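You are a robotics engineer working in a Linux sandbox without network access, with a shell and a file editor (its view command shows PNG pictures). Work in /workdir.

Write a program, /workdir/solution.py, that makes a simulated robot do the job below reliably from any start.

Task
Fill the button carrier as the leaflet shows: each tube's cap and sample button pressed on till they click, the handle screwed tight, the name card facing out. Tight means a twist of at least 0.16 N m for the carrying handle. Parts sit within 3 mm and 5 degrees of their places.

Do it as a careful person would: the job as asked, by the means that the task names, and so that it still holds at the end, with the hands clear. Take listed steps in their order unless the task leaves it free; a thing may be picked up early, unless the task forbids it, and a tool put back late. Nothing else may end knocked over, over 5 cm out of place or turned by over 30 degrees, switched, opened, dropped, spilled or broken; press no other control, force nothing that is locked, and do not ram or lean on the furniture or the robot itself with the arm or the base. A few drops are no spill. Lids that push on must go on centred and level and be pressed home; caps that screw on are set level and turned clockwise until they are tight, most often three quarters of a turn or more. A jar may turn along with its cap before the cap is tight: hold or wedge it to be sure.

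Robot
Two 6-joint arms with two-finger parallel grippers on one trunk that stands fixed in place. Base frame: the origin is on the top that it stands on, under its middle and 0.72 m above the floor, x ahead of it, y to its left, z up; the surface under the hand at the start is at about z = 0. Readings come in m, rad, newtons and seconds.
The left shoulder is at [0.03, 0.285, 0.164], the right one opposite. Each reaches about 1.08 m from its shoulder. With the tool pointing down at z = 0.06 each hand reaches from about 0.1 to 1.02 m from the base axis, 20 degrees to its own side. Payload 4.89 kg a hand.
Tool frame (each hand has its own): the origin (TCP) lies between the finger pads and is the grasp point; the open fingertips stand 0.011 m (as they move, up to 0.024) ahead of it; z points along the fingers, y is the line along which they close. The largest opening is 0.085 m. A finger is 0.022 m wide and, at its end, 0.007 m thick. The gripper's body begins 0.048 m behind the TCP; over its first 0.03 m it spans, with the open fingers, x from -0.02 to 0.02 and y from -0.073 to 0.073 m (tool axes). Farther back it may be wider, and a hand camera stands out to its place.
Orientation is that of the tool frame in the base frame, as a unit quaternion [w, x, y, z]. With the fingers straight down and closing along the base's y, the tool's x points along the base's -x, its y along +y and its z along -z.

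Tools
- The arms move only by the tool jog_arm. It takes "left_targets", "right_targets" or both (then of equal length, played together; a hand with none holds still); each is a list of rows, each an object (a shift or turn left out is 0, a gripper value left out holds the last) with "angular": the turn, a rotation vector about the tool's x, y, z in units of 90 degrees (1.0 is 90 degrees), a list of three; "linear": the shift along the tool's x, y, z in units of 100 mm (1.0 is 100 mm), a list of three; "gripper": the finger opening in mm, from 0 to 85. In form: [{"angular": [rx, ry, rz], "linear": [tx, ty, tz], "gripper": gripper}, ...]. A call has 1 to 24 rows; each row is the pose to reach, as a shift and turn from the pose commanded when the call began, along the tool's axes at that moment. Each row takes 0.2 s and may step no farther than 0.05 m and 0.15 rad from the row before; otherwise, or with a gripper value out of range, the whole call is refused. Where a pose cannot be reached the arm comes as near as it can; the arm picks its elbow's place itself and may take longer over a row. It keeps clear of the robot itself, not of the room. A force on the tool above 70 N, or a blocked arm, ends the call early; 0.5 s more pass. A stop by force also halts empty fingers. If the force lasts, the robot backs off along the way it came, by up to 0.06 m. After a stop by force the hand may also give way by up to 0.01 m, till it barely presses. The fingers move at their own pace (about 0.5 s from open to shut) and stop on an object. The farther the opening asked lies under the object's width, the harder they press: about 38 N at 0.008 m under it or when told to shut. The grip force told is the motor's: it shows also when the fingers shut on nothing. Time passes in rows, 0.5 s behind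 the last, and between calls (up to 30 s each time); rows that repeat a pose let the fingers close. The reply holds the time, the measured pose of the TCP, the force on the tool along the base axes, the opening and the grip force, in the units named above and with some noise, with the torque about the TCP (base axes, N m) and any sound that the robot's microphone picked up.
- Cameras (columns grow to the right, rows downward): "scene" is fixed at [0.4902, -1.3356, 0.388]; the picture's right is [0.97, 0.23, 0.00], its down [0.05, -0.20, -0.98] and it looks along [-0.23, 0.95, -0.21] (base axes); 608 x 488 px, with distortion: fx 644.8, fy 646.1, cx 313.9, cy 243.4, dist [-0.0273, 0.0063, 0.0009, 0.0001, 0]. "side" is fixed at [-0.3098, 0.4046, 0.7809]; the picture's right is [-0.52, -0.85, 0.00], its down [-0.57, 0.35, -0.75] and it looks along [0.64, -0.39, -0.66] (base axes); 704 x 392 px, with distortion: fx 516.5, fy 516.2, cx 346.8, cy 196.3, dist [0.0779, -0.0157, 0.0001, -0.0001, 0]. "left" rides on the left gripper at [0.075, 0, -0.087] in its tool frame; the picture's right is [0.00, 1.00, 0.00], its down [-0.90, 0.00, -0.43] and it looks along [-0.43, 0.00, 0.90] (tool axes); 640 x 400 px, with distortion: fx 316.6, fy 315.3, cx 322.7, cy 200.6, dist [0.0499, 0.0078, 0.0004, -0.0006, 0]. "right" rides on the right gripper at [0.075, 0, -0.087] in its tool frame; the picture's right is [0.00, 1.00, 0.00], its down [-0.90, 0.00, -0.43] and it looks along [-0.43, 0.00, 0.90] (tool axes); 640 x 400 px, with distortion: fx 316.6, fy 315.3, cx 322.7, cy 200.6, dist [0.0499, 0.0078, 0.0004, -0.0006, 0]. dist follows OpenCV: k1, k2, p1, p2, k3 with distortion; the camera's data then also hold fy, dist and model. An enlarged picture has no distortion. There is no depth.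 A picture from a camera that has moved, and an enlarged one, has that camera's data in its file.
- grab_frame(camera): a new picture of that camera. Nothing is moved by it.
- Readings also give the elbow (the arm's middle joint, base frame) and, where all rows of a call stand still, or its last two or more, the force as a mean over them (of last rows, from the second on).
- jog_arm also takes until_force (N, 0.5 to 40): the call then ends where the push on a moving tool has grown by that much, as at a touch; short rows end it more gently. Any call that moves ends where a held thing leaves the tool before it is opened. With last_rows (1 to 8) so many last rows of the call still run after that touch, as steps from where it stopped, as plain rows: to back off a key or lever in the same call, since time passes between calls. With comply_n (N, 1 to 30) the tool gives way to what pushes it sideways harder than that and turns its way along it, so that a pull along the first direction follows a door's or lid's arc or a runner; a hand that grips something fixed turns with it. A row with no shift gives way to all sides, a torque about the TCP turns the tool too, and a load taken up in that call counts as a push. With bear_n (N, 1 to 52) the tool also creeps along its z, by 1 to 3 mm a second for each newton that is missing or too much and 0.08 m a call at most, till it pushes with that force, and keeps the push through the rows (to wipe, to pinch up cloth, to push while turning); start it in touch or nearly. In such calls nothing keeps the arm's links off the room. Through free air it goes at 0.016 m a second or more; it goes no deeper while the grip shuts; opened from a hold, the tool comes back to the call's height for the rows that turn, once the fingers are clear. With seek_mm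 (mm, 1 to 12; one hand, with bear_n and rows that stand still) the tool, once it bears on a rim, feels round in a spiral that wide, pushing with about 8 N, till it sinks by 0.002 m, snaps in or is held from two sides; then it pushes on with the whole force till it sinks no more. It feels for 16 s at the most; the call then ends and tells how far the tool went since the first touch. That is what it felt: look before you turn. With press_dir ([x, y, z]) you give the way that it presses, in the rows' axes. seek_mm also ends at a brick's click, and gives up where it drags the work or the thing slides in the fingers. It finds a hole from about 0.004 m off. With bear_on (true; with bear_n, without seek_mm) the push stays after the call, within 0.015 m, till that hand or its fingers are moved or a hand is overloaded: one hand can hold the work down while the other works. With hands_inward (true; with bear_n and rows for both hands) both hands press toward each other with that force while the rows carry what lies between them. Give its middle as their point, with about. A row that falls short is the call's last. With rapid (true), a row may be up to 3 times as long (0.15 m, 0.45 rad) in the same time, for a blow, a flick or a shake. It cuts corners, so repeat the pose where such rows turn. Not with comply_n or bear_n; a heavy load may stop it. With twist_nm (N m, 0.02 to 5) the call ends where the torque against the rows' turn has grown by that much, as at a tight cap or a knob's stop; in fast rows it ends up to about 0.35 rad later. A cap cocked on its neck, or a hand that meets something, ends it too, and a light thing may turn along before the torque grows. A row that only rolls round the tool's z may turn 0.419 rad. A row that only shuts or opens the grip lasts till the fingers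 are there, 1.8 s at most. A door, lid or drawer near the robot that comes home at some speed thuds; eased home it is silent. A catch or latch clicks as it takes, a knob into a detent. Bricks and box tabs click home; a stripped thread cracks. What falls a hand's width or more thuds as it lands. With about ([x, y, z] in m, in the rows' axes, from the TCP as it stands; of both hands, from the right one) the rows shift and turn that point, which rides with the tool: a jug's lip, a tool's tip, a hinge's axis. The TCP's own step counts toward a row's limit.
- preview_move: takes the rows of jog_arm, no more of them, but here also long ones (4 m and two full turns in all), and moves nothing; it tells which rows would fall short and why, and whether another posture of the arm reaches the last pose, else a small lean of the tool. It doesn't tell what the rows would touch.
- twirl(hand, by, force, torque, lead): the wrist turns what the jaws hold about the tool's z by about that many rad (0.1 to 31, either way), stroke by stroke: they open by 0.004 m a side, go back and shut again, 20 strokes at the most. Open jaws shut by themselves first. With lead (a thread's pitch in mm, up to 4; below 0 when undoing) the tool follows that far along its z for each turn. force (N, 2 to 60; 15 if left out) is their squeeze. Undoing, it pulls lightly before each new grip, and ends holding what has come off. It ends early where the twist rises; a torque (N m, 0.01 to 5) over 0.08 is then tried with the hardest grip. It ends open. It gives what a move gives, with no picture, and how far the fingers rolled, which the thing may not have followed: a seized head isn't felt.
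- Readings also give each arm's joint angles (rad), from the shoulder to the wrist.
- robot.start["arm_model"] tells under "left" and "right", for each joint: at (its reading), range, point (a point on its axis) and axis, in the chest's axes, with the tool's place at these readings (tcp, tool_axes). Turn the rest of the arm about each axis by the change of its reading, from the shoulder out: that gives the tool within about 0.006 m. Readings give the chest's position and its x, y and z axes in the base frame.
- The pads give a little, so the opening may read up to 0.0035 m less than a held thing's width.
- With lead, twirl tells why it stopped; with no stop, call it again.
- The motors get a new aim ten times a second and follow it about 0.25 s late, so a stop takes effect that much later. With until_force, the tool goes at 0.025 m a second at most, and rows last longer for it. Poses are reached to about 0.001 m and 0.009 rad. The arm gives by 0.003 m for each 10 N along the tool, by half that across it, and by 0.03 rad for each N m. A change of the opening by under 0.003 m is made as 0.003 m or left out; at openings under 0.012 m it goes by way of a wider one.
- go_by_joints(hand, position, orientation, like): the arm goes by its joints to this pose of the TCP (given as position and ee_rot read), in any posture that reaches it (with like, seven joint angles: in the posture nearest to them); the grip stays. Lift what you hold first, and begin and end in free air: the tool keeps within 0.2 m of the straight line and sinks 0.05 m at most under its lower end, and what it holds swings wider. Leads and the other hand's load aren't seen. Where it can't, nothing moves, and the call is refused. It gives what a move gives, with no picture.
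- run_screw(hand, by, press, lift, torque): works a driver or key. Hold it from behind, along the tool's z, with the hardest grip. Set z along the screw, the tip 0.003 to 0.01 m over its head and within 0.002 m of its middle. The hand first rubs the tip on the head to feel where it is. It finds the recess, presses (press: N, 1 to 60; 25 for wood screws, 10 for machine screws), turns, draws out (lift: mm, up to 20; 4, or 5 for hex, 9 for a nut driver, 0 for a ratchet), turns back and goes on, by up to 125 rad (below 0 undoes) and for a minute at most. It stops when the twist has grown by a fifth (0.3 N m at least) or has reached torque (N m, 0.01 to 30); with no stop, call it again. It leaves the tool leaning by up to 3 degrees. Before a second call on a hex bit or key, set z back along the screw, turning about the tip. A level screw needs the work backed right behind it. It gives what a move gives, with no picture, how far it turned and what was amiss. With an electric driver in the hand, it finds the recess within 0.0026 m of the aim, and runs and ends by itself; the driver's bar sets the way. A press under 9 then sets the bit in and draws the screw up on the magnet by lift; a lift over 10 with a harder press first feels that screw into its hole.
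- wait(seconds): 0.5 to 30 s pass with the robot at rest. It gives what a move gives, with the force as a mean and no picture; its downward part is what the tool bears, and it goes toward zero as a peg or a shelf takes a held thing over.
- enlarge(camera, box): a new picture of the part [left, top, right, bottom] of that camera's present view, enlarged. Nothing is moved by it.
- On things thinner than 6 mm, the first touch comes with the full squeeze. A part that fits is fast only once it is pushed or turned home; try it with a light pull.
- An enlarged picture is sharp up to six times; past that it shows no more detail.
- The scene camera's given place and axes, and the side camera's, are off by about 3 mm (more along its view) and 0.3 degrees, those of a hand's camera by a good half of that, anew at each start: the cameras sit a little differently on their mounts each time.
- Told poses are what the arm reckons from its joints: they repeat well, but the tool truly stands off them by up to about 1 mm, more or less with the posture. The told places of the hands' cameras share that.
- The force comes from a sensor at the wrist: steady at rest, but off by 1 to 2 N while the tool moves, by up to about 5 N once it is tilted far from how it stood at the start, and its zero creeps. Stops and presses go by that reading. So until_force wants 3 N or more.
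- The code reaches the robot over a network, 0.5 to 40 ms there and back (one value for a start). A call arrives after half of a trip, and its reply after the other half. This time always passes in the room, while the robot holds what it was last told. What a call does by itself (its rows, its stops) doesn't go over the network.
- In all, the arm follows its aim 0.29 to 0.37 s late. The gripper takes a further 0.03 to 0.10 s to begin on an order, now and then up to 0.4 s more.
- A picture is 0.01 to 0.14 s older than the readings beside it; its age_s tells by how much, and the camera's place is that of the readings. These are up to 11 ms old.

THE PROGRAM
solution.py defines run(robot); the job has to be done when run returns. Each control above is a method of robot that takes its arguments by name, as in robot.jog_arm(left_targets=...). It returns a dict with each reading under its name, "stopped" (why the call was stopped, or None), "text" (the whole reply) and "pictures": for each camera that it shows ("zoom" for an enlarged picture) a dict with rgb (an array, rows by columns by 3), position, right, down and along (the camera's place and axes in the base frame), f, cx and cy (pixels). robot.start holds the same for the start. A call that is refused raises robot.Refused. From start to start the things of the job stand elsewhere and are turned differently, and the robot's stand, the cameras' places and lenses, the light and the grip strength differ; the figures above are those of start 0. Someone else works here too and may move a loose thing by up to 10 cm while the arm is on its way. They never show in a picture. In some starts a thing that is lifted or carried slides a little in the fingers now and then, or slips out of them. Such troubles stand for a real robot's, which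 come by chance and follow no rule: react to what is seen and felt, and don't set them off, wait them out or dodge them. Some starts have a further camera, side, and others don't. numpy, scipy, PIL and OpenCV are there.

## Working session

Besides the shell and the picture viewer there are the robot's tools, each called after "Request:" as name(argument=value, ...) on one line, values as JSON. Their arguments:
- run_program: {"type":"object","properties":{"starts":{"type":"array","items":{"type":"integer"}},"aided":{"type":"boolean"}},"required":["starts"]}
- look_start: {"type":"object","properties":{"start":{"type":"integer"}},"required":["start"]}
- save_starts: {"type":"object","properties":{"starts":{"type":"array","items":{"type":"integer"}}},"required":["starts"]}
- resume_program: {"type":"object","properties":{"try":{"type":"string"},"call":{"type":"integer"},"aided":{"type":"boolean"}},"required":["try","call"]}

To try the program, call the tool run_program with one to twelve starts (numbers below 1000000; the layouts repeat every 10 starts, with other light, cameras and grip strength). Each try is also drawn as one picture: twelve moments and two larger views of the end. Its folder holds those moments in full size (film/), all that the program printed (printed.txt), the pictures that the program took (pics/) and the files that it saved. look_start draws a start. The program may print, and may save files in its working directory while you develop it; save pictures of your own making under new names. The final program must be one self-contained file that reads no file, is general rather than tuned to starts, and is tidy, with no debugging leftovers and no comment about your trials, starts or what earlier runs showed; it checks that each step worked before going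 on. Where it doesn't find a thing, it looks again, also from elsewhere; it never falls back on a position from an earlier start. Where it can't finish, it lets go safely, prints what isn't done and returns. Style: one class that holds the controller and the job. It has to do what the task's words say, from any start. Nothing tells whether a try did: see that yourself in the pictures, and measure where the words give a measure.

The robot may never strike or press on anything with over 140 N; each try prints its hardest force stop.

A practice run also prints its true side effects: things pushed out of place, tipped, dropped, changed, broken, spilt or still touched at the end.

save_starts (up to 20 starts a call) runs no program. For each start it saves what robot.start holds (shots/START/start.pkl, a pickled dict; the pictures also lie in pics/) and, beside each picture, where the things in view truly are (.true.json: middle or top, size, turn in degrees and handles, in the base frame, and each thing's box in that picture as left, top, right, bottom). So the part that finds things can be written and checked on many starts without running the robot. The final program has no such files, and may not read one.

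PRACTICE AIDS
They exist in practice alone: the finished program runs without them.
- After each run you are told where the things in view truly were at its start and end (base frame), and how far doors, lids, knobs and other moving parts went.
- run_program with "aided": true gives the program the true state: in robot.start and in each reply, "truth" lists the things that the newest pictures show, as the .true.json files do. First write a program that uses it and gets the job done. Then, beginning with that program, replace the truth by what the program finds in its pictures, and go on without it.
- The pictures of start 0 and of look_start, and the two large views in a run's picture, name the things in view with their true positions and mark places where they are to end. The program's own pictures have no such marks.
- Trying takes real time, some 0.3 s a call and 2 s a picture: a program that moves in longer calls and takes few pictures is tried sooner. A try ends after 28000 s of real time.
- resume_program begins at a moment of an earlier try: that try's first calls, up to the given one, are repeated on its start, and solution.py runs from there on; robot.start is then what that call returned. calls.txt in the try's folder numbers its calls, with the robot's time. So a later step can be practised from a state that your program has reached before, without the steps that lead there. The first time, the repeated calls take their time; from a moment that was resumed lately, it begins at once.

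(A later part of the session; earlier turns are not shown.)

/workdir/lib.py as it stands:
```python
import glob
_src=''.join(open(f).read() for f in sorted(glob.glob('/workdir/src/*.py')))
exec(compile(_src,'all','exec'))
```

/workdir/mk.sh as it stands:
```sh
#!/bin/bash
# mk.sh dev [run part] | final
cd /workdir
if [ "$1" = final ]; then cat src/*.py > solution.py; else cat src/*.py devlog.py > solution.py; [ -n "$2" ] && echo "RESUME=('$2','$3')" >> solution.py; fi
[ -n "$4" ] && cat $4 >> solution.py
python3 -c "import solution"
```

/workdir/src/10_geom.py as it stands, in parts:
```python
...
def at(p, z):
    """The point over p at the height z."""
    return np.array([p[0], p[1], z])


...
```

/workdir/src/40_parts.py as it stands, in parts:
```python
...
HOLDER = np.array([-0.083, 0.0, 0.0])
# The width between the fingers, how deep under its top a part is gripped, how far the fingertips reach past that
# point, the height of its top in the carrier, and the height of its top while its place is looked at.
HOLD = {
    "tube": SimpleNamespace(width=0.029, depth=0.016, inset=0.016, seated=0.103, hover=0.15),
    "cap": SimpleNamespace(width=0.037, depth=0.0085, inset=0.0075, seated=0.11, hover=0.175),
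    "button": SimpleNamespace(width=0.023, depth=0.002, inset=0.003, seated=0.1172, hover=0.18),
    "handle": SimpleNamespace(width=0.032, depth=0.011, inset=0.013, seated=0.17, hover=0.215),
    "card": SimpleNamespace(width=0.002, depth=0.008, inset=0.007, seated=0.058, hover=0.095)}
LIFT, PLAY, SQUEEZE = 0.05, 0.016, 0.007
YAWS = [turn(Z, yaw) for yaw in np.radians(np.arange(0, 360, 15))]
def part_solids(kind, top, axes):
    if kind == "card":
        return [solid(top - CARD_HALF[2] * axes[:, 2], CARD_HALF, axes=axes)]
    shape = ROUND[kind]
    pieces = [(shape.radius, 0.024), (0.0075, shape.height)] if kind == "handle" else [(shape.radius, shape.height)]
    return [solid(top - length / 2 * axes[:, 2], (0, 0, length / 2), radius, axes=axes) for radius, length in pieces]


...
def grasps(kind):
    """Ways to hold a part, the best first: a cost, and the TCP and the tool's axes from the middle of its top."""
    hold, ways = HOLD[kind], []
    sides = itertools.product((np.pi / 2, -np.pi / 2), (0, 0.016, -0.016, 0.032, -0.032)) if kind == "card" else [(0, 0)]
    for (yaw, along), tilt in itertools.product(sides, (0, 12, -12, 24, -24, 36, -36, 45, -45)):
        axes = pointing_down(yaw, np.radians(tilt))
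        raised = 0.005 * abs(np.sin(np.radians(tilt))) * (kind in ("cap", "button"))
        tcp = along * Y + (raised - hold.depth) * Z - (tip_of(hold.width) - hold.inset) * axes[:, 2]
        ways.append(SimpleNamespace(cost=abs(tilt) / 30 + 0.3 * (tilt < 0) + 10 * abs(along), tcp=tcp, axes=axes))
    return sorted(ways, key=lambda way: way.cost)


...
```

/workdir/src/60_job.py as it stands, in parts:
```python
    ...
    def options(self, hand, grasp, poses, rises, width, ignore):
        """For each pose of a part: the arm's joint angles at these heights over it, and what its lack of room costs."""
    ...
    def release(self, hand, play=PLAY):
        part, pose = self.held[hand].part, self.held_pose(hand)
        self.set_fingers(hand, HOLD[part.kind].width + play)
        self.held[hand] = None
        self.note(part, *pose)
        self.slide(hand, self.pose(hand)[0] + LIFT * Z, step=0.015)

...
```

```bash
cd /workdir && cat src/60_job.py
```

```text
    # -- what is where

    def note(self, part, top, axes=np.eye(3)):
        part.top, part.axes = top, axes
        self.things[part.name] = part_solids(part.kind, top, axes)

    def note_carrier(self, place):
        self.carrier = place
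        self.things["carrier"] = [solid(at(place, CARRIER_TOP / 2), np.r_[CARRIER_HALF, CARRIER_TOP / 2], axes=turn(Z, place[2]))]
        for part in self.parts.values():
            if part.placed:
                self.note(part, self.seat(part), turn(Z, place[2]))

    def seat(self, part):
        """Where the top of a part belongs."""
        offset = HOLES[self.layout.index(part.colour)] if part.colour else HOLDER * (part.kind == "card")
        return at(self.carrier, HOLD[part.kind].seated) + turn(Z, self.carrier[2]) @ offset

    def detect(self, part, view, near, half):
        """The pose in which the view shows a part that is still to be fitted, within half of near; or None."""
        if part.kind == "card":
            return find_card(view, near, half)
        tops = find_round(view, part.kind, part.colour, at(near, ROUND[part.kind].top), half)
        tops = [top for top in tops if all(norm((top - wrong)[:2]) > 0.012 for wrong in part.not_at)]
        if part.kind == "tube":
            index = list(COLOURS).index(part.colour)
            votes = [label_votes(view, top) for top in tops]
            tops = [top for top, vote in zip(tops, votes) if vote[index] > max(0.35, np.delete(vote, index).max())]
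        return (tops[0], np.eye(3)) if tops else None

    def take_in(self, view, parts):
        """Notes those of the parts that the view shows, and gives the others."""
        missing = []
        for part in parts:
            near, half = ZONES[part.kind] if part.top is None else (part.top, 0.13)
            pose = self.detect(part, view, near, half)
            if pose is None:
                missing.append(part)
            else:
                self.note(part, *pose)
                self.things[part.name + "'s stand"] = stand_solids(part.kind, *pose)
        return missing

    def views_of(self, target, distance=0.38, hands=None):
        """Pictures of a place from one side after another."""
        hands = hands or sorted(HANDS, key=lambda hand: norm(self.pose(hand)[0] - target))
        for facing, hand in itertools.product((-Z - 0.2 * X, -Z + 0.4 * Y, -Z - 0.4 * Y, -Z - 0.6 * X), hands):
            if self.look_at(hand, target, distance, unit(facing)):
                yield self.snap(hand)

    def search(self, part):
        """Looks for a part round where it was last seen, and notes where its fellows are as well."""
        fellows = [p for p in self.parts.values() if p.kind == part.kind and not p.placed and p.top is not None and p is not part]
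        for view in self.views_of(at(ZONES[part.kind][0] if part.top is None else part.top, 0.03)):
            self.take_in(view, fellows)
            if not self.take_in(view, [part]):
                return
        raise RuntimeError(f"the {part.name} is not to be seen")

    def search_carrier(self, first=()):
        near = ZONES["carrier"][0] if self.carrier is None else at(self.carrier, 0)
        for view in itertools.chain(first, self.views_of(near)):
            place = find_carrier(view, near, 0.15)
            if place is not None:
                return self.note_carrier(place)
        raise RuntimeError("the carrier is not to be seen")

    def tour(self, hand, posts):
        """Pictures from several posts, which also serve to calibrate the camera."""
        shots = []
        for eye, tilt in posts:
            if self.stand_at(hand, np.array(eye), 0, tilt):
                if not shots:
                    self.gains[hand] = white_balance(255 * self.snap(hand).rgb)
                shots.append((self.snap(hand), self.pose(hand)))
        if not shots or not self.calibrate(hand, shots):
            raise RuntimeError(f"the {hand} camera doesn't show the fingers where they should be")
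        return [corrected(view, self.correction[hand]) for view, _ in shots]

    def read_leaflet(self, views):
        for view in itertools.chain(views, self.views_of(ZONES["leaflet"][0], 0.48)):
            found = find_leaflet(view)
            if found is None:
                continue
            foot, axes = found
            sheet = solid(foot + LEAFLET_HALF[0] * axes[:, 0], LEAFLET_HALF, rounding=0.003, axes=axes)
            behind = solid(at(foot + 2 * LEAFLET_HALF[0] * axes[:, 0], 0.13), (0.015, LEAFLET_HALF[1], 0.13), axes=axes @ turn(Y, np.pi / 2 - LEAFLET_LEAN))
            self.things["leaflet"] = [sheet, behind]
            self.layout = read_plan(view, foot + axes @ PLAN_AT, axes)
            if self.layout is None and self.look_at("right", foot + axes @ PLAN_AT, 0.4):
                self.layout = read_plan(self.snap_at("right", foot + axes @ PLAN_AT, 0.07), foot + axes @ PLAN_AT, axes)
            if self.layout:
                return
        raise RuntimeError("the leaflet can't be read")

    def survey(self):
        """Finds everything from well above it."""
        self.things["unseen"] = [solid((0.5, -0.35, 0.12), (0.2, 0.35, 0.15)), solid((0.3, 0, 0.05), (0.45, 0.6, 0.05))]
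        self.slide("right", at(self.pose("right")[0], 0.36))
        views = self.tour("right", POSTS["right"])
        missing = [part for part in self.parts.values() if part.kind != "tube"]
        for view in views:
            missing = self.take_in(view, missing)
        self.read_leaflet(views[::-1])
        self.search_carrier(views)
        if self.parts["handle", None].top is None:
            self.search(self.parts["handle", None])
        views = self.tour("left", POSTS["left"])
        self.wall = max(self.wall, *map(find_wall, views))
        missing = [part for part in self.parts.values() if part.top is None]
        for view in views:
            missing = self.take_in(view, missing)
        for part in missing:
            if part.top is None and part.kind != "card":
                self.search(part)
        del self.things["unseen"]

    # -- picking up and carrying

    def goals(self, part):
        """The poses in which a part may be set in its place, and their costs."""
        seat = self.seat(part)
        if part.kind != "card":
            return [(seat, axes) for axes in YAWS], np.zeros(len(YAWS))
        leans = np.array([0, 3, 6, 10])
        foot, axes = seat - 2 * CARD_HALF[2] * Z, turn(Z, self.carrier[2] + np.pi * (part.face > 0))
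        leaning = [turn(turn(Z, self.carrier[2]) @ Y, -np.radians(lean)) @ axes for lean in leans]
        return [(foot + 2 * CARD_HALF[2] * a[:, 2], a) for a in leaning], leans / 3

    def options(self, hand, grasp, poses, rises, width, ignore):
        """For each pose of a part: the arm's joint angles at these heights over it, and what its lack of room costs."""
        tcp, axes = map(np.array, zip(*(tool_for(grasp, *pose) for pose in poses)))
        q = np.array([inverse(hand, tcp + rise * Z, axes) for rise in rises])
        places = self.parking(OTHER[hand])
        room = self.spare(hand, q.reshape(-1, 6), width, np.empty((0, 4)), ignore, places).reshape(len(places), len(rises), -1).min(1).max(0)
        usable = (room > 0) & (np.abs(q[0] - q[-1]).max(1) < 1)
        return q, np.where(usable, 60 * np.maximum(0.012 - room, 0), np.inf)

    def place_options(self, hand, grasp, part):
        hold = HOLD[part.kind]
        poses, costs = self.goals(part)
        rises = np.linspace(0, hold.hover - hold.seated, 4)
        below = [p.name for p in self.parts.values() if p.colour == part.colour and part.colour]
        q, cost = self.options(hand, grasp, poses, rises, hold.width + (0.004 if part.kind == "card" else PLAY), [part.name] + below)
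        return poses, q, cost + costs

    def plan(self, part):
        """Chooses the hand and the grasp that have the most room at both ends of the way."""
        starts = [(part.top, part.axes @ axes) for axes in (YAWS[:1] if part.kind == "card" else YAWS)]
        best = SimpleNamespace(cost=np.inf)
        for grasp, hand in itertools.product(grasps(part.kind), HANDS):
            if best.cost < grasp.cost + 0.4 and hand == HANDS[0]:
                break
            pick, pick_cost = self.options(hand, grasp, starts, (0, LIFT / 2, LIFT), HOLD[part.kind].width + PLAY, [part.name])
            if np.isfinite(pick_cost).any():
                _, place, place_cost = self.place_options(hand, grasp, part)
                ways = 0.3 * np.abs(pick[-1][:, None] - place[-1]) @ LEVER + 0.15 * (np.abs(pick[-1] - self.joints(hand)) @ LEVER)[:, None]
                cost = np.nan_to_num(grasp.cost + pick_cost[:, None] + place_cost + ways, nan=np.inf, posinf=np.inf)
                i, k = np.unravel_index(cost.argmin(), cost.shape)
                if cost[i, k] < best.cost:
                    best = SimpleNamespace(cost=cost[i, k], hand=hand, grasp=grasp, axes=starts[i][1], postures=np.vstack([place[-1, k], pick[:, i]]))
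        if best.cost == np.inf:
            raise RuntimeError(f"no hand has room for the {part.name}")
        return best

    def spot(self, hand, part, half):
        """The exact pose of a part that is near the hand and within half of where it was noted; or None."""
        view = self.snap_at(hand, part.top, 0.025 + half + 0.03 * (part.kind == "card"))
        if part.kind == "card":
            return fit_card(view, part.top, part.axes)
        pose = self.detect(part, view, part.top, half)
        top = pose and fit_round(view, part.kind, pose[0])
        return None if top is None else (top, part.axes)

    def approach(self, part):
        """Brings a hand over a part, wherever that is by then."""
        for _ in range(5):
            plan = self.plan(part)
            hand, opening = plan.hand, HOLD[part.kind].width + PLAY
            if abs(self.width(hand) - opening) > 0.003:
                self.set_fingers(hand, opening)
            if not (self.make_way(hand, plan.postures, ignore=[part.name]) and self.go(hand, plan.postures[-1])):
                raise RuntimeError(f"the way to the {part.name} is not clear")
            expected, pose = part.top, self.spot(hand, part, 0.025)
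            if pose is None:
                self.search(part)
                if norm(part.top - expected) < 0.006:
                    part.not_at.append(part.top) if part.doubted else None
                    part.doubted = True
                continue
            self.note(part, *pose)
            if norm(part.top - expected) < 0.008:
                return plan
        raise RuntimeError(f"the {part.name} can't be made out")

    def pick(self, part):
        plan = self.approach(part)
        hand, hold = plan.hand, HOLD[part.kind]
        part_axes = part.axes if part.kind == "card" else plan.axes
        tcp, axes = tool_for(plan.grasp, part.top, part_axes)
        clear = hold.depth + hold.inset + 0.008
        if not (self.slide(hand, tcp + clear * Z, axes) and self.slide(hand, tcp, axes, step=0.008, until_force=6)):
            self.slide(hand, self.pose(hand)[0] + LIFT * Z)
            raise RuntimeError(f"something is in the way of the fingers at the {part.name}")
        self.set_fingers(hand, max(hold.width - SQUEEZE, 0))
        tcp, axes = self.pose(hand)
        top = part.top - axes[:, 1] * ((part.top - tcp) @ axes[:, 1])
        self.take_hold(hand, part, top, part_axes)
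        del self.things[part.name]
        if self.grips(hand):
            self.slide(hand, tcp + LIFT * Z, step=0.012)
        return hand

    def take_hold(self, hand, part, top, part_axes):
        """Notes that the hand holds a part, which is in this pose now."""
        tcp, axes = self.pose(hand)
        balls = part_balls(part.kind)
        balls[:, :3] = (top + balls[:, :3] @ part_axes.T - tcp) @ axes
        self.held[hand] = SimpleNamespace(part=part, tcp=(tcp - top) @ part_axes, axes=part_axes.T @ axes, balls=balls)

    def held_pose(self, hand):
        tcp, axes = self.pose(hand)
        part_axes = axes @ self.held[hand].axes.T
        return tcp - part_axes @ self.held[hand].tcp, part_axes

    def grips(self, hand):
        return abs(self.width(hand) - HOLD[self.held[hand].part.kind].width + 0.001) < 0.003

    def check_hold(self, hand):
        """Makes sure that the part is still in the fingers, and sees how it sits there."""
        part, (top, axes) = self.held[hand].part, self.held_pose(hand)
        if not self.grips(hand):
            self.held[hand] = None
            raise RuntimeError(f"the {part.name} is not in the fingers")
        view = self.snap_at(hand, top, 0.06 if part.kind == "card" else 0.03)
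        seen = None if part.kind == "card" else fit_round(view, part.kind, top, axes)
        if seen is not None:
            self.take_hold(hand, part, seen, axes)

    def carry(self, hand):
        """Brings the held part over its place, and gives the pose in which it is to be set there."""
        part = self.held[hand].part
        for _ in range(4):
            poses, q, cost = self.place_options(hand, self.held[hand], part)
            best = np.nan_to_num(cost + 0.3 * np.abs(q[-1] - self.joints(hand)) @ LEVER, nan=np.inf, posinf=np.inf).argmin()
            if cost[best] == np.inf or not self.make_way(hand, q[-1:, best]):
                raise RuntimeError(f"there is no room to set the {part.name} in its place")
            arrived = self.go(hand, q[-1, best])
            self.check_hold(hand)
            if not arrived:
                continue
            planned, yaw = self.seat(part), self.carrier[2]
            seat = self.sight_seat(hand, part)
            if seat is None:
                self.search_carrier([self.snap(hand)])
            elif norm(seat - planned) < 0.008:
                top, axes = poses[best]
                return top + seat - planned, turn(Z, self.carrier[2] - yaw) @ axes
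        raise RuntimeError(f"the {part.name} doesn't get to its place")

    def sight_seat(self, hand, part):
        """Measures from close by where the top of a part has to go; None if that place isn't there."""
        seat = self.seat(part)
        if part.kind in ("cap", "button"):
            below = {"cap": "tube", "button": "cap"}[part.kind]
            top = at(seat, HOLD[below].seated)
            top = fit_round(self.snap_at(hand, top, 0.035), below, top)
            return None if top is None else at(top, seat[2])
        place = fit_carrier(self.snap(hand), self.carrier)
        if place is None:
            return None
        self.note_carrier(place)
        return self.seat(part)

    # -- setting down

    def lower(self, hand, top, axes, start, force):
        """Lowers the held part from start over a pose till it touches; gives how far its top is still over that pose."""
        tcp, tool = tool_for(self.held[hand], top, axes)
        self.slide(hand, tcp + start * Z, tool, step=0.012, until_force=force)
        if not self.state["stopped"]:
            self.slide(hand, tcp - 0.006 * Z, tool, step=0.004, until_force=force)
        return self.held_pose(hand)[0][2] - top[2]

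    def set_in(self, hand, top, axes, start, force, inside):
        """Lowers the held part into its place, feeling round for the opening if it stops more than inside over it."""
        part = self.held[hand].part
        if self.lower(hand, top, axes, start, force) > inside:
            self.jog(hand, [self.pose(hand)] * 4, bear_n=force, seek_mm=3, press_dir=(-Z @ self.pose(hand)[1]).tolist())
        if self.held_pose(hand)[0][2] - top[2] > inside:
            self.slide(hand, self.pose(hand)[0] + 0.02 * Z, step=0.012)
            raise RuntimeError(f"the {part.name} doesn't go in")

    def release(self, hand, play=PLAY):
        part, pose = self.held[hand].part, self.held_pose(hand)
        self.set_fingers(hand, HOLD[part.kind].width + play)
        self.held[hand] = None
        self.note(part, *pose)
        self.slide(hand, self.pose(hand)[0] + LIFT * Z, step=0.015)

    def see_seated(self, hand, part, over=0.0):
        """Checks that a round part stands in its place, and gives the middle of its top."""
        top = self.seat(part) + over * Z
        view = self.snap_at(hand, top, 0.04)
        seen = fit_round(view, part.kind, top)
        if seen is None:
            raise RuntimeError(f"the {part.name} is not in its place")
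        return seen

    def upright_over(self, hand, point, rises, width, ignore):
        """Brings the hand over a point with its fingers straight down, and gives the tool's axes."""
        grasp = SimpleNamespace(tcp=np.zeros(3), axes=DOWN)
        q, cost = self.options(hand, grasp, [(point, axes) for axes in YAWS], rises, width, ignore)
        best = np.nan_to_num(cost + np.abs(q[-1] - self.joints(hand)) @ LEVER, nan=np.inf, posinf=np.inf).argmin()
        if cost[best] == np.inf or not (self.make_way(hand, q[-1:, best]) and self.go(hand, q[-1, best])):
            raise RuntimeError("the hand has no room over the carrier")
        return YAWS[best] @ DOWN

    def press_home(self, hand, part):
        """Presses a cap or a button with the shut fingertips, harder and harder till it clicks."""
        tip = tip_of(0.0)
        axes = self.upright_over(hand, self.seat(part) + tip * Z, (0, 0.04), self.width(hand), [p.name for p in self.parts.values() if p.colour == part.colour])
        tcp = at(self.see_seated(hand, part, 0.001), HOLD[part.kind].seated + tip)
        self.set_fingers(hand, 0.0)
        self.slide(hand, tcp + 0.012 * Z, axes, until_force=5)
        self.slide(hand, tcp - 0.004 * Z, axes, step=0.003, until_force=5)
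        level = self.state["stopped"] and self.pose(hand)[0][2] < tcp[2] + 0.004
        for force in (15, 28, 40, 52):
            if level and not self.clicked:
                self.jog(hand, [self.pose(hand)] * 4, bear_n=force)
        self.slide(hand, tcp + 0.035 * Z, axes)
        if not self.clicked:
            raise RuntimeError(f"the {part.name} doesn't click")

    def screw_tight(self, hand, part):
        """Runs the handle down its stud, then turns on till the twist is there."""
        grasp = grasps("handle")[0]
        axes = self.upright_over(hand, self.seat(part) + grasp.tcp, (0, 0.055), 0.048, [part.name])
        top = self.see_seated(hand, part, 0.005)
        self.slide(hand, top + grasp.tcp + 0.03 * Z, axes)
        if not self.slide(hand, top + grasp.tcp, axes, step=0.008, until_force=6):
            raise RuntimeError("something is in the way of the fingers at the handle")
        for _ in range(5):
            if self.call("twirl", hand=hand, by=12, force=15, torque=0.07, lead=1.25)["stopped"]:
                break
        twist = 0
        for _ in range(3):
            self.call("twirl", hand=hand, by=0.7, force=30, torque=1.5 * TIGHT, lead=1.25)
            twist = self.try_twist(hand)
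            if twist > 1.1 * TIGHT:
                break
        self.slide(hand, self.pose(hand)[0] + 0.06 * Z, step=0.015)
        if twist < TIGHT:
            raise RuntimeError(f"the handle takes a twist of only {twist:.2f} N m")

    def try_twist(self, hand):
        """Turns the knob on in small steps, and gives the twist that it then bears."""
        idle, twists = self.state[hand + "_torque"][2], []
        self.set_fingers(hand, 0.0)
        while len(twists) < 12 and (len(twists) < 2 or min(twists[-2:]) < 1.3 * TIGHT):
            self.call("jog_arm", **{hand + "_targets": [{"angular": [0, 0, 0.01]}] * 2})
            twists.append(self.state[hand + "_torque"][2] - idle)
        self.set_fingers(hand, HOLD["handle"].width + PLAY)
        return np.mean(twists[-2:])

    # -- the job

    def inspect_card(self, part):
        """Measures the card, and finds which of its faces is printed."""
        part.face = -1

    def put(self, part):
        """Brings a part into its place and lets go of it there."""
        hand = next((hand for hand in HANDS if self.held[hand]), None)
        if hand is None:
            if part.kind == "card":
                self.inspect_card(part)
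            hand = self.pick(part)
        top, axes = self.carry(hand)
        self.clicked = False
        start, force, inside = ENTRY[part.kind]
        self.set_in(hand, top, axes, start, force, inside)
        self.release(hand, 0.006 if part.kind == "card" else PLAY)
        part.placed = True
        return hand

    def fit(self, part):
        """Does one part's step, again if it goes wrong."""
        hand = None
        for attempt in range(5):
            try:
                if attempt and not part.placed and not any(self.held.values()):
                    self.search(part)
                if not part.placed:
                    hand = self.put(part)
                if part.kind == "tube":
                    self.see_seated(hand, part)
                elif part.kind == "handle":
                    self.screw_tight(hand, part)
                elif part.kind != "card":
                    self.press_home(hand, part)
                self.note_carrier(self.carrier)
                part.done = True
                return
            except RuntimeError as trouble:
                self.trouble = trouble
        raise self.trouble

    def steps(self):
        return [self.parts[kind, colour] for kind in HOLD for colour in (self.layout if kind in COLOURED else [None])]

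    def do(self):
        try:
            if self.layout is None:
                self.survey()
            for part in self.steps():
                if not part.done:
                    self.fit(part)
        except (RuntimeError, self.robot.Refused) as trouble:
            print("Stopped:", trouble)
            print("Not done:", ", ".join(part.name for part in self.parts.values() if not part.done))
        for hand in HANDS:
            if self.pose(hand)[0][2] < 0.25:
                self.go(hand, PARKED[1])


def run(robot):
    CarrierJob(robot).do()
```

```bash
cd /workdir && cat devlog.py dry.py t16.py t7.py; ls runs; ls v | head -100
```

```text
# ======== development only
import pickle, os, glob, time, functools
def fmt(x):
    if isinstance(x,np.ndarray): return '('+' '.join(f'{v*1e3:.1f}' if x.size==3 and np.abs(x).max()<0.8 else f'{v:.2f}' for v in x.ravel())+')' if x.size<9 else 'R'
    if isinstance(x,(float,np.floating)): return f'{x:.4g}'
    if isinstance(x,(tuple,list)): return '['+' '.join(fmt(v) for v in x)+']'
    if isinstance(x,SimpleNamespace): return getattr(x,'name','ns')
    return str(x)
TN={'tube':'%s button tube','cap':'%s cap','button':'%s sample button'}
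class Dev(CarrierJob):
    ncalls=0; npics=0; LOG=None
    def __init__(s,robot):
        P=robot.start.setdefault('pictures',{})
        for h in HANDS:
            if h not in P: P[h]=robot.grab_frame(camera=h)['pictures'][h]
        super().__init__(robot); s.tr={t['name']:t for t in robot.start.get('truth',[])}; s.saved=[]
        Dev.LOG=open('log.txt','w')
    def log(s,*a,loud=False):
        line=f"[{s.state['time']:.0f}|{s.ncalls}] "+' '.join(fmt(x) for x in a); print(line,file=Dev.LOG,flush=True)
        if loud: print(line[:170])
    def call(s,control,**k):
        r=super().call(control,**k); s.ncalls+=1
        if r.get('pictures') and control in('grab_frame','enlarge'): s.fresh={t['name']:t for t in r.get('truth',[])}
        st=r.get('stopped')
        if r.get('heard'): s.log('    heard',r['heard'],loud='snap' not in str(r['heard']))
        if st and 'as much as was asked' not in st and 'twist at' not in st: s.log('    STOP',control,st[:150],loud=True)
        if control=='twirl': s.log('    twirl',k['by'],r.get('fingers rolled'),st,s.pose(k['hand'])[0])
        return r
    def snap(s,hand,box=None):
        v=super().snap(hand,box); s.last_view=v
        s.saved.append(dict(n=s.ncalls,hand=hand,box=box,eye=v.eye,axes=v.axes,lens=v.lens,dist=v.dist,gains=s.gains[hand],pose=s.pose(hand),width=s.width(hand),
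            held=s.held[hand] and (s.held[hand].part.name,*s.held_pose(hand)),carrier=s.carrier,truth=s.fresh,why=__import__('sys')._getframe(2 if box else 1).f_code.co_name,now=getattr(s,'now',None),
            jpg=cv2.imencode('.png',np.uint8(np.clip(v.rgb,0,1)*255))[1] if False else None))
        return v
    def truth(s,p):
        t=s.fresh.get('name card' if p.kind=='card' else TN.get(p.kind,'%s')%p.colour)
        return t
    def off(s,p,top,axes):
        t=s.truth(p)
        if not t: return 'no truth'
        h={'tube':0.0475,'cap':0.0093,'button':0.0063,'card':0.025}[p.kind]
        return ['truth-exp',np.array(t['centre'])-(top-h*axes[:,2]),'tilt',t.get('tilt'),'yaw',t.get('yaw')]
    def plan(s,p):
        t=time.time(); r=super().plan(p); s.log('  plan',r.hand,'cost',r.cost,'tilt',round(float(np.degrees(np.arcsin(r.grasp.axes[2,0])))),r.grasp.tcp,round(time.time()-t,1)); return r
    def spot(s,h,p,half):
        r=super().spot(h,p,half); s.log('  spot',r and r[0]-p.top,(fit_card.last[1:] if p.kind=='card' else getattr(fit_round,'last',[0])[1:]),r and s.off(p,*r),loud=r is None); return r
    def check_hold(s,h):
        p=s.held[h].part; a=s.held_pose(h)
        super().check_hold(h); b=s.held_pose(h); d=(b[0]-a[0])@s.pose(h)[1]; o=s.off(p,*a)
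        s.log('  hold',s.width(h),s.state[h+'_finger_force'],'moved',d,'dr',fit_round.last[0][2]*1e3,fit_round.last[1:],o,loud=norm(d)>0.002 or (o!='no truth' and norm(o[1])>0.003))
    def sight_seat(s,h,p):
        a=s.seat(p); r=super().sight_seat(h,p); s.log('  seat',r,None if r is None else r-a,fit_round.last[1:] if p.kind in('cap','button') else fit_carrier.last,loud=r is None); return r
    def lower(s,h,top,axes,start,force):
        r=super().lower(h,top,axes,start,force); s.log('  lower',r*1e3,(s.held_pose(h)[0]-top),s.force(h),bool(s.state['stopped']),loud=r>ENTRY[s.held[h].part.kind][2]); return r
    def see_seated(s,h,p,over=0.0):
        r=super().see_seated(h,p,over); s.log('  seated',r-s.seat(p),fit_round.last[1:],s.off(p,r,np.eye(3))); return r
    def try_twist(s,h):
        r=super().try_twist(h); s.log('  twist',r,loud=True); return r
    def search(s,p):
        s.log('  search',p,p.top,loud=True); super().search(p); s.log('  found',p.top,loud=True)
    def search_carrier(s,first=()):
        super().search_carrier(first); s.log('  carrier',s.carrier)
    def survey(s):
        super().survey(); s.log('survey',s.layout,s.wall,s.correction['left'][:3],s.correction['right'][:3])
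        for p in s.parts.values():
            t=s.tr.get('name card' if p.kind=='card' else TN.get(p.kind,'%s')%p.colour); e=None if not t or p.top is None else norm((p.top-t['centre'])[:2])
            s.log('  ',p,p.top,e and e*1e3,loud=p.top is None or bool(e and e>0.006))
    def fit(s,p):
        s.now=p.name; s.log('FIT',p)
        pickle.dump({k:v for k,v in vars(s).items() if k not in('robot','state','saved','last_view','cameras')},open(f'ck_{p.name.replace(" ","_")}_{s.ncalls}.pkl','wb'))
        super().fit(p)
    def __setattr__(s,k,v):
        if k=='trouble': s.log('  TROUBLE',v,loud=True)
        object.__setattr__(s,k,v)
def run(robot):
    j=Dev(robot)
    if RESUME:
        vars(j).update(pickle.load(open(glob.glob(f'/workdir/runs/{RESUME[0]}*/**/ck_{RESUME[1]}_*.pkl',recursive=True)[0],'rb')))
    try: j.do(); j.log('END',[p.name for p in j.parts.values() if not p.done],loud=True); extra(j)
    finally: pickle.dump(j.saved,open('views.pkl','wb'))
def extra(j):
    p=j.parts['card',None]; j.call('enlarge',camera='scene',box=[200,150,440,340]); j.log('card',j.truth(p),j.carrier and j.seat(p) if False else '')
RESUME=None
from lib import *; from d8 import *
import sys,time
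from t7 import views
class Fake(CarrierJob):
    def __init__(s,start):
        class R: pass
        r=R(); r.start=start; super().__init__(r); s.state={k:v for k,v in start.items() if k!='pictures'}; s.rows=0
    def jog(s,hand,poses,opening=None,**o):
        p,ax=poses[-1]; q=inverse(hand,p,ax)[0]; assert np.isfinite(q).all(),'ik'
        x,y,z,w=Rotation.from_matrix(ax).as_quat(); s.state.update({hand+'_position':p,hand+'_ee_rot':[w,x,y,z],hand+'_joint angles':np.insert(q,2,0),'stopped':None}); s.rows+=len(poses); return s.state
    def set_fingers(s,hand,o): s.state[hand+'_grip_width']=o if o>0.039 or not getattr(s,'cur',None) else max(o,HOLD[s.cur.kind].width)
    def spot(s,h,p,half): return p.top,p.axes
    def check_hold(s,h): pass
    def sight_seat(s,h,p): return s.seat(p)
    def snap(s,h,box=None): return None
def setup(n):
    start=pickle.load(open(f'shots/{n%10 if n%10!=6 else 6}/start.pkl','rb')); j=Fake(start); V,T,D=views(20+n%10)
    j.slide('right',at(j.pose('right')[0],0.36)); miss=list(j.parts.values())
    for k in 'ACDB':
        if k in V: miss=j.take_in(V[k],miss)
    for p in miss:
        print('  missing',p.name); j.note(p,at(T[p.colour+' button tube']['centre'],0.1))
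    j.read_leaflet([V['A']]); j.search_carrier([V['C']]); j.wall=find_wall(V['D']) if 'D' in V else 0.592
    return j
if __name__=='__main__':
  for n in map(int,sys.argv[1:]):
    j=setup(n); t=time.time(); line=f'{n}:'
    for p in j.steps():
        try:
            j.cur=p; pl=j.plan(p); line+=f' {p.kind[0]}{pl.hand[0].upper()}{np.degrees(np.arcsin(pl.grasp.axes[2,0])):.0f}/{pl.cost:.1f}'
            h=j.pick(p); top,ax=j.carry(h)
            if p.kind=='card': line+=f' along {pl.grasp.tcp[1]*1e3:.0f} lean {np.degrees(np.arccos(min(ax[2,2],1))):.0f}'
            j.slide(h,*tool_for(j.held[h],top,ax)); j.cur=None; j.release(h,0.006 if p.kind=='card' else PLAY); p.placed=True; j.note_carrier(j.carrier)
            if p.kind in('cap','button'): j.upright_over(h,j.seat(p)+0.024*Z,(0,0.04),j.width(h),[q.name for q in j.parts.values() if q.colour==p.colour])
            if p.kind=='handle': j.upright_over(h,j.seat(p),(0,0.055),0.048,[p.name])
        except RuntimeError as e:
            line+=f' !!{e}!!'; j.held={h:None for h in HANDS}; p.placed=True; j.note_carrier(j.carrier)
    print(line,f'rows {j.rows} {time.time()-t:.0f}s',flush=True)
from t15 import *
for n in map(int,sys.argv[1:]):
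    j,p=prep(n); print('layout',n,p.top*1e3,np.degrees(np.arctan2(p.axes[1,0],p.axes[0,0])).round(),j.spare('left',PARKED,others=[PARKED[1]])[0]*1e3)
    for hand in ('right',):
      for yaw in (90,-90):
        for al in (-0.033,0.033):
          a=[];b=[]
          for t in (-12,-6,0,6,12):
            ax=pointing_down(np.radians(yaw),np.radians(t)); g=SimpleNamespace(tcp=al*Y-0.007*Z-(tip_of(0.002)-0.006)*ax[:,2],axes=ax)
            r=room(j,hand,g,[(p.top,p.axes)],(0,0.025,0.05),0.012,[p.name])[0]; a.append('   .' if r==-1 else f'{r*1e3:4.0f}')
            r=room(j,hand,g,j.goals(p)[0],(0,0.015,0.037),0.006,[p.name]); b.append('              .' if r.max()==-1 else f' {r*1e3}'.replace('.','').ljust(15))
          print(hand[0],f'{yaw:3d} {al*1e3:3.0f}',''.join(a),' |',''.join(b))
from lib import *; from d8 import *
import time
np.set_printoptions(precision=1,suppress=True,linewidth=190)
def views(s):
    d=L(s); D=d['D']; g={h:white_balance(D[k]['pic']['rgb']) for h,k in (('right','C'),('left','D' if 'D' in D else 'calleft3'))}
    V={k:make_view(e['pic'],g[e['hand']]) for k,e in D.items()}
    for h in ('left','right'):
        K=[k for k,e in D.items() if e['hand']==h and (k in 'ABCD' or k in [f'cal{h}{i}' for i in range(3)])]
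        y,q=fit_outlines(lambda y:[(corrected(V[k],np.r_[y,0,0,0]),finger_outline(*D[k]['pose'],0.085)) for k in K],np.zeros(3),black_edge,(0.005,0.002,0.0015))
        for k,e in D.items():
            if e['hand']==h: V[k]=corrected(V[k],np.r_[y,0,0,0])
    return V,d['T'],D
if __name__=='__main__':
  for s in range(20,30):
    V,T,D=views(s); t=time.time()
    p=find_carrier(V['C'],np.array([0.2,0,0]),0.15); print(s,'carrier',None if p is None else p*[1e3,1e3,57.3],round(fit_carrier.last,2),round(time.time()-t,1))
    for kind,nm in (('cap','cap'),('button','sample button')):
        line=kind
        for c in COLOURS:
            line+=f' | {c[:2]}'
            for k in 'AC':
                F=find_round(V[k],kind,c,np.array([0.17,-0.28,ROUND[kind].top]),(0.19,0.25)); tr=T.get(f'{c} {nm}')
                line+=' '+k+':'
                for f in F:
                    f2=fit_round(V[k],kind,f)
                    line+=(f'{norm((f-tr["centre"])[:2])*1e3:.0f}' if tr else f'({f[0]*1e3:.0f},{f[1]*1e3:.0f})')+('' if f2 is not None else 'x')
                    line+=','
        print('  ',line)
    F=find_round(V['C'],'handle',None,np.array([0.1,0.2,0.148]),0.3); c=T['name card']; a=np.radians(c['yaw']); kn=c['centre']+0.115*np.array([np.cos(a),np.sin(a),0])
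    print('   knob',[((f-kn)[:2]*1e3,fit_round(V['C'],'handle',f) is not None) for f in F])
    if 'D' in V:
        F=[fit_round(V['D'],'tube',f) for f in find_round(V['D'],'tube',None,np.array([0.3,0.25,0.1]),0.3)]
        print('   tubes',[None if f is None else (list(COLOURS)[label_votes(V['D'],f).argmax()][:2],round(label_votes(V['D'],f).max(),1),round(norm((f-T[list(COLOURS)[label_votes(V['D'],f).argmax()]+' button tube']['centre'])[:2])*1e3)) for f in F])
    line='   close'
    for k in V:
        if k in T:
            kind=k.split()[-1]; F=find_round(V[k],kind,k.split()[0],at(T[k]['centre'],ROUND[kind].top),0.02); f=fit_round(V[k],kind,F[0]) if F else None
            line+=f' {kind}'+(' none' if f is None else f'{(f-T[k]["centre"])[:2]*1e3} r{fit_round.last[0][2]*1e3:.1f} q{fit_round.last[1]:.1f} c{fit_round.last[2]:.1f}')
        if k=='knob':
            F=find_round(V[k],'handle',None,at(kn,0.148),0.02); f=fit_round(V[k],'handle',F[0]) if F else None
            line+=f' knob'+(' none' if f is None else f'{(f-kn)[:2]*1e3} r{fit_round.last[0][2]*1e3:.1f} q{fit_round.last[1]:.1f} c{fit_round.last[2]:.1f}')
    print(line)
002_start7
003_start7
004_start4
005_start4
006_start8
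007_start0
007_start8
008_start20
008_start21
008_start22
008_start23
008_start24
008_start25
008_start26
008_start27
008_start28
008_start29
009_start20
010_start20
011_start20
012_start20
013_start20
014_start20
015_start20
a.png
b.png
c.png
m.png
o0.png
o1.png
o14.png
o18.png
o2.png
o3.png
o4.png
o5.png
o8.png
p14.png
p2.png
p4.png
p6.png
scene0.png
scene1.png
side0.png
side1.png
```

View /workdir/start0/pics/000_scene.png

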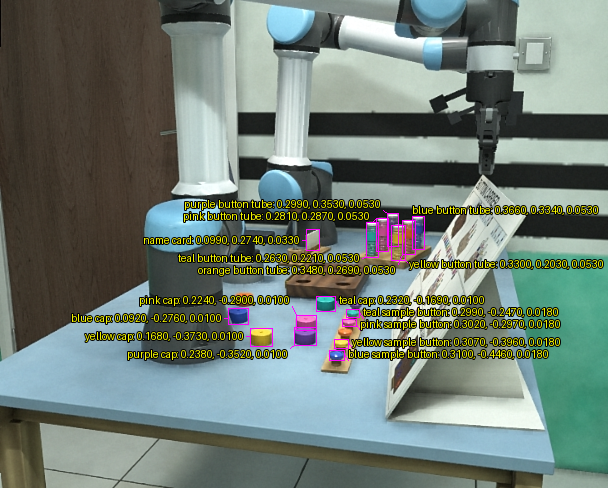

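View /workdir/start0/pics/000_side.png

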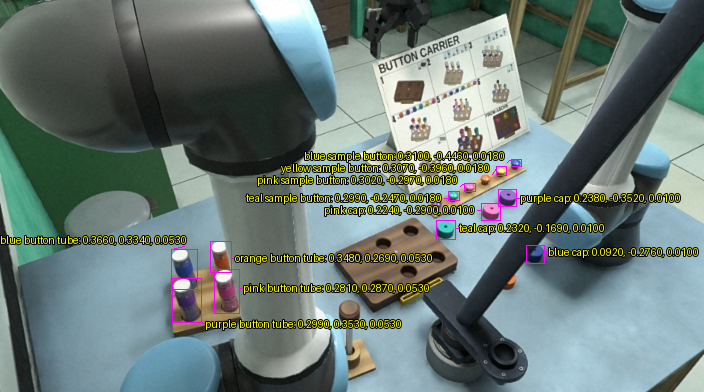

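```bash
cd /workdir && python3 - <<'E'
import re
p='src/40_parts.py'; s=open(p).read()
s=s.replace('''# The width between the fingers, how deep under its top a part is gripped, how far the fingertips reach past that
# point, the height of its top in the carrier, and the height of its top while its place is looked at.
HOLD = {
    "tube": SimpleNamespace(width=0.029, depth=0.016, inset=0.016, seated=0.103, hover=0.15),
    "cap": SimpleNamespace(width=0.037, depth=0.0085, inset=0.0075, seated=0.11, hover=0.175),
    "button": SimpleNamespace(width=0.023, depth=0.002, inset=0.003, seated=0.1172, hover=0.18),
    "handle": SimpleNamespace(width=0.032, depth=0.011, inset=0.013, seated=0.17, hover=0.215),
    "card": SimpleNamespace(width=0.002, depth=0.008, inset=0.007, seated=0.058, hover=0.095)}
LIFT, PLAY, SQUEEZE = 0.05, 0.016, 0.007''','''# A part's width, the opening that takes it, the opening that lets it go, how deep under its top it is gripped, how far the
# fingertips reach past that point, the height of its top in the carrier, and that height while its place is looked at.
HOLD = {
    "tube": SimpleNamespace(width=0.029, open=0.045, loose=0.045, depth=0.016, inset=0.016, seated=0.103, hover=0.15),
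    "cap": SimpleNamespace(width=0.037, open=0.053, loose=0.053, depth=0.0085, inset=0.0075, seated=0.11, hover=0.175),
    "button": SimpleNamespace(width=0.023, open=0.039, loose=0.039, depth=0.002, inset=0.003, seated=0.1172, hover=0.18),
    "handle": SimpleNamespace(width=0.032, open=0.048, loose=0.048, depth=0.011, inset=0.013, seated=0.17, hover=0.215),
    "card": SimpleNamespace(width=0.002, open=0.013, loose=0.006, depth=0.007, inset=0.006, seated=0.058, hover=0.1)}
LIFT, SQUEEZE = 0.05, 0.007''')
s=s.replace('''    sides = itertools.product((np.pi / 2, -np.pi / 2), (0, 0.016, -0.016, 0.032, -0.032)) if kind == "card" else [(0, 0)]
    for (yaw, along), tilt in itertools.product(sides, (0, 12, -12, 24, -24, 36, -36, 45, -45)):''','''    if kind == "card":
        choices = itertools.product((np.pi / 2, -np.pi / 2), (0.033, -0.033), (0, 3, -3, 6, -6, 12, -12))
    else:
        choices = itertools.product([0], [0], (0, 12, -12, 24, -24, 36, -36, 45, -45))
    for yaw, along, tilt in choices:''')
s=s.replace("cost=abs(tilt) / 30 + 0.3 * (tilt < 0) + 10 * abs(along)","cost=abs(tilt) / 30 + 0.3 * (tilt < 0 and kind != \"card\")")
open(p,'w').write(s)
p='src/60_job.py'; s=open(p).read()
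s=s.replace("def options(self, hand, grasp, poses, rises, width, ignore):","def options(self, hand, grasp, poses, rises, width, ignore, least=0.0):")
s=s.replace("usable = (room > 0) &","usable = (room > least) &")
s=s.replace('''hold.width + (0.004 if part.kind == "card" else PLAY), [part.name] + below)''','''hold.loose, [part.name] + below, -0.002 * (part.kind == "card"))''')
s=s.replace("HOLD[part.kind].width + PLAY, [part.name])","HOLD[part.kind].open, [part.name])")
s=s.replace("plan.hand, HOLD[part.kind].width + PLAY","plan.hand, HOLD[part.kind].open")
s=s.replace("def release(self, hand, play=PLAY):","def release(self, hand):").replace("HOLD[part.kind].width + play)","HOLD[part.kind].loose)")
s=s.replace('HOLD["handle"].width + PLAY','HOLD["handle"].loose').replace('self.release(hand, 0.006 if part.kind == "card" else PLAY)','self.release(hand)')
open(p,'w').write(s)
s=open('dry.py').read().replace("j.release(h,0.006 if p.kind=='card' else PLAY)","j.release(h)"); open('dry.py','w').write(s)
E
grep -n PLAY src/*.py; cat lib.py | head -30; ./mk.sh dev && (python3 dry.py 0 1 2 3 4 > d1.txt & python3 dry.py 5 6 7 8 9 > d2.txt; wait; cat d1.txt d2.txt)
```

```text
import glob
_src=''.join(open(f).read() for f in sorted(glob.glob('/workdir/src/*.py')))
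exec(compile(_src,'all','exec'))
0: tR0/0.5 tR0/0.4 tR0/0.5 tR0/0.7 tR0/0.6 tR0/0.6 cL0/0.6 cL-24/1.7 cL0/0.3 cL0/0.6 cL0/0.6 cL0/0.5 bL0/0.5 bL0/0.7 bL0/0.3 bL12/1.2 bL0/0.3 bL0/0.5 hR0/0.4 cR0/1.2 along -33 lean 0 rows 1502 28s
1: tR0/0.4 tR0/0.3 tR0/0.4 tR0/0.5 tR0/0.5 tR0/0.5 cL0/0.6 cL-24/1.6 cL0/0.3 cL0/0.4 cL0/0.8 cL0/0.5 bL0/0.5 bL0/0.8 bL0/0.3 bL12/1.2 bL0/0.4 bL0/0.5 hR0/0.4 cR0/1.3 along -33 lean 0 rows 1479 34s
  missing teal tube
  missing yellow tube
  missing orange tube
2: tL0/0.4 tL0/0.3 tL0/0.4 tL0/0.6 tR0/0.6 tR0/0.7 cL0/0.6 cL-24/1.7 cL0/0.3 cL0/0.4 cL0/0.9 cL0/0.2 bL0/0.4 bL0/0.6 bL0/0.2 bL0/0.7 bL0/0.3 bL0/0.4 hR0/0.6 cR0/1.2 along -33 lean 0 rows 1448 30s
  missing blue tube
  missing orange tube
3: tR0/0.4 tR0/0.3 tR0/0.5 tR0/0.6 tR0/0.6 tR0/0.5 cL0/0.6 cL-24/1.7 cL0/0.3 cL0/0.4 cL0/0.7 cL0/0.6 bL0/0.6 bL0/0.9 bL0/0.4 bR0/1.1 bR0/0.4 bL0/0.6 hR0/0.5 cR-3/1.7 along -34 lean 0 rows 1575 27s
  missing blue tube
  missing orange tube
4: tL0/0.3 tL0/0.2 tL0/0.3 tL0/0.4 tL0/0.5 tL0/0.4 cL0/0.6 cL0/1.3 cL0/0.3 cL0/0.6 cL0/1.0 cR0/0.5 bR0/0.5 bL0/0.6 bL0/0.3 bL0/0.7 bL0/0.4 bL0/0.4 hL12/0.7 cR-3/2.8 !!there is no room to set the card in its place!! rows 1380 27s
  missing yellow tube
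  missing yellow button
5: tR0/0.4 tR0/0.6 tR0/0.4 tR0/0.6 tR0/0.5 tR0/0.6 cL0/0.6 cL-24/1.7 cL0/0.2 cL-24/2.1 cL-12/1.3 cL0/0.2 bL0/0.6 bL0/0.4 bL0/0.4 bL12/1.4 bL0/0.4 bL0/0.6 hR0/0.5 cR0/1.2 along 33 lean 0 rows 1533 36s
6: tR0/0.5 tR0/0.3 tR0/0.4 tR0/0.6 tR0/0.6 tR0/0.6 cL0/0.6 cL-24/1.9 cL0/0.3 cL0/0.5 cL0/0.7 cL0/0.3 bL0/0.6 bL0/0.8 bL0/0.3 bR0/1.1 bR0/0.4 bR0/0.5 hR0/0.3 cR0/1.2 along -33 lean 0 rows 1416 23s
  missing blue tube
  missing yellow tube
  missing orange tube
7: tL0/0.3 tL0/0.2 tL0/0.4 tL0/0.4 tL0/0.5 tL0/0.4 cL0/0.5 cL-12/1.8 cL0/0.3 cL0/0.6 cL0/0.6 cL0/0.5 bL0/0.5 bL0/0.7 bL0/0.3 bL0/0.9 bL0/0.4 bL0/0.5 hR0/0.5 cR0/1.3 along -33 lean 0 rows 1289 27s
8: tR0/0.6 tR0/0.4 tR0/0.5 tL0/0.8 tL0/0.8 tL0/0.7 cL0/0.6 cL0/0.7 cL0/0.3 cL0/0.6 cL0/0.7 cR0/0.4 bR0/0.6 bL0/0.7 bL0/0.4 bL0/0.8 bL0/0.4 bL0/0.5 hR0/0.4 cR0/1.2 !!there is no room to set the card in its place!! rows 1509 26s
  missing purple tube
  missing blue tube
  missing teal tube
  missing yellow tube
  missing orange tube
9: tR0/0.5 tR0/0.4 tR0/0.5 tL0/0.6 tL0/0.7 tL0/0.6 cL0/0.5 cL-24/1.7 cL0/0.2 cL0/0.3 cL0/0.7 cL0/0.2 bL0/0.5 bL0/0.8 bL0/0.3 bR0/1.1 bR0/0.4 bL0/0.5 hR0/0.4 cR0/1.3 along -33 lean 0 rows 1604 29s
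```

Request:
run_program(starts=[30], aided=true)

```text
start 30: the program ran to its end; ended at 512 s after 290 calls; force stops 0; side effects: none; picture: runs/016_start30/film.png
truly, at the start (base frame, m): pink button tube middle [0.281, 0.287, 0.053], turned -105.0 degrees; yellow button tube middle [0.33, 0.203, 0.053], turned -105.0 degrees; teal button tube middle [0.263, 0.221, 0.053], turned -105.0 degrees; blue button tube middle [0.366, 0.334, 0.053], turned -105.0 degrees; purple button tube middle [0.299, 0.353, 0.053], turned -105.0 degrees; orange button tube middle [0.348, 0.269, 0.053], turned -105.0 degrees; name card middle [0.099, 0.274, 0.033], turned -98.0 degrees; pink cap middle [0.224, -0.29, 0.01], turned 165.0 degrees; pink sample button middle [0.302, -0.297, 0.018], turned -177.0 degrees; yellow cap middle [0.168, -0.373, 0.01], turned -160.0 degrees; yellow sample button middle [0.307, -0.396, 0.018], turned -177.0 degrees; teal cap middle [0.232, -0.169, 0.01], turned -173.0 degrees; teal sample button middle [0.299, -0.247, 0.018], turned -177.0 degrees; blue cap middle [0.092, -0.276, 0.01], turned 170.0 degrees; blue sample button middle [0.31, -0.446, 0.018], turned -177.0 degrees; purple cap middle [0.238, -0.352, 0.01], turned -180.0 degrees
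truly, at the end (base frame, m): pink button tube middle [0.252, 0.042, 0.056], turned -150.0 degrees; yellow button tube middle [0.252, -0.025, 0.056], turned -135.0 degrees; teal button tube middle [0.252, -0.093, 0.056], turned -150.0 degrees; blue button tube middle [0.168, 0.043, 0.056], turned -166.0 degrees; purple button tube middle [0.168, -0.026, 0.056], turned 180.0 degrees; orange button tube middle [0.168, -0.094, 0.056], turned -165.0 degrees; name card middle [0.099, 0.274, 0.033], turned -98.0 degrees; pink cap middle [0.252, 0.042, 0.101], turned 180.0 degrees; pink sample button middle [0.252, 0.042, 0.112], turned -161.0 degrees; yellow cap middle [0.252, -0.025, 0.101], turned 155.0 degrees; yellow sample button middle [0.307, -0.396, 0.018], turned -177.0 degrees; teal cap middle [0.252, -0.093, 0.101], turned -173.0 degrees; teal sample button middle [0.299, -0.247, 0.018], turned -177.0 degrees; blue cap middle [0.168, 0.043, 0.101], turned -175.0 degrees; blue sample button middle [0.31, -0.446, 0.018], turned -177.0 degrees; purple cap middle [0.168, -0.026, 0.101], turned -165.0 degrees
[252|139]   TROUBLE the yellow cap is not in the fingers
[252|139]   search yellow cap (167.3 -373.0 19.0)
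[269|146]   found (166.8 -373.5 19.0)
[503|280]   TROUBLE the pink button is not in its place
[504|282]   TROUBLE the pink button is not in its place
[505|284]   TROUBLE the pink button is not in its place
[506|286]   TROUBLE the pink button is not in its place
[507|288]   TROUBLE the pink button is not in its place
Stopped: the pink button is not in its place
Not done: pink button, purple button, blue button, teal button, yellow button, orange button, handle, card
[512|289] END [pink button purple button blue button teal button yellow button orange button handle card]
```

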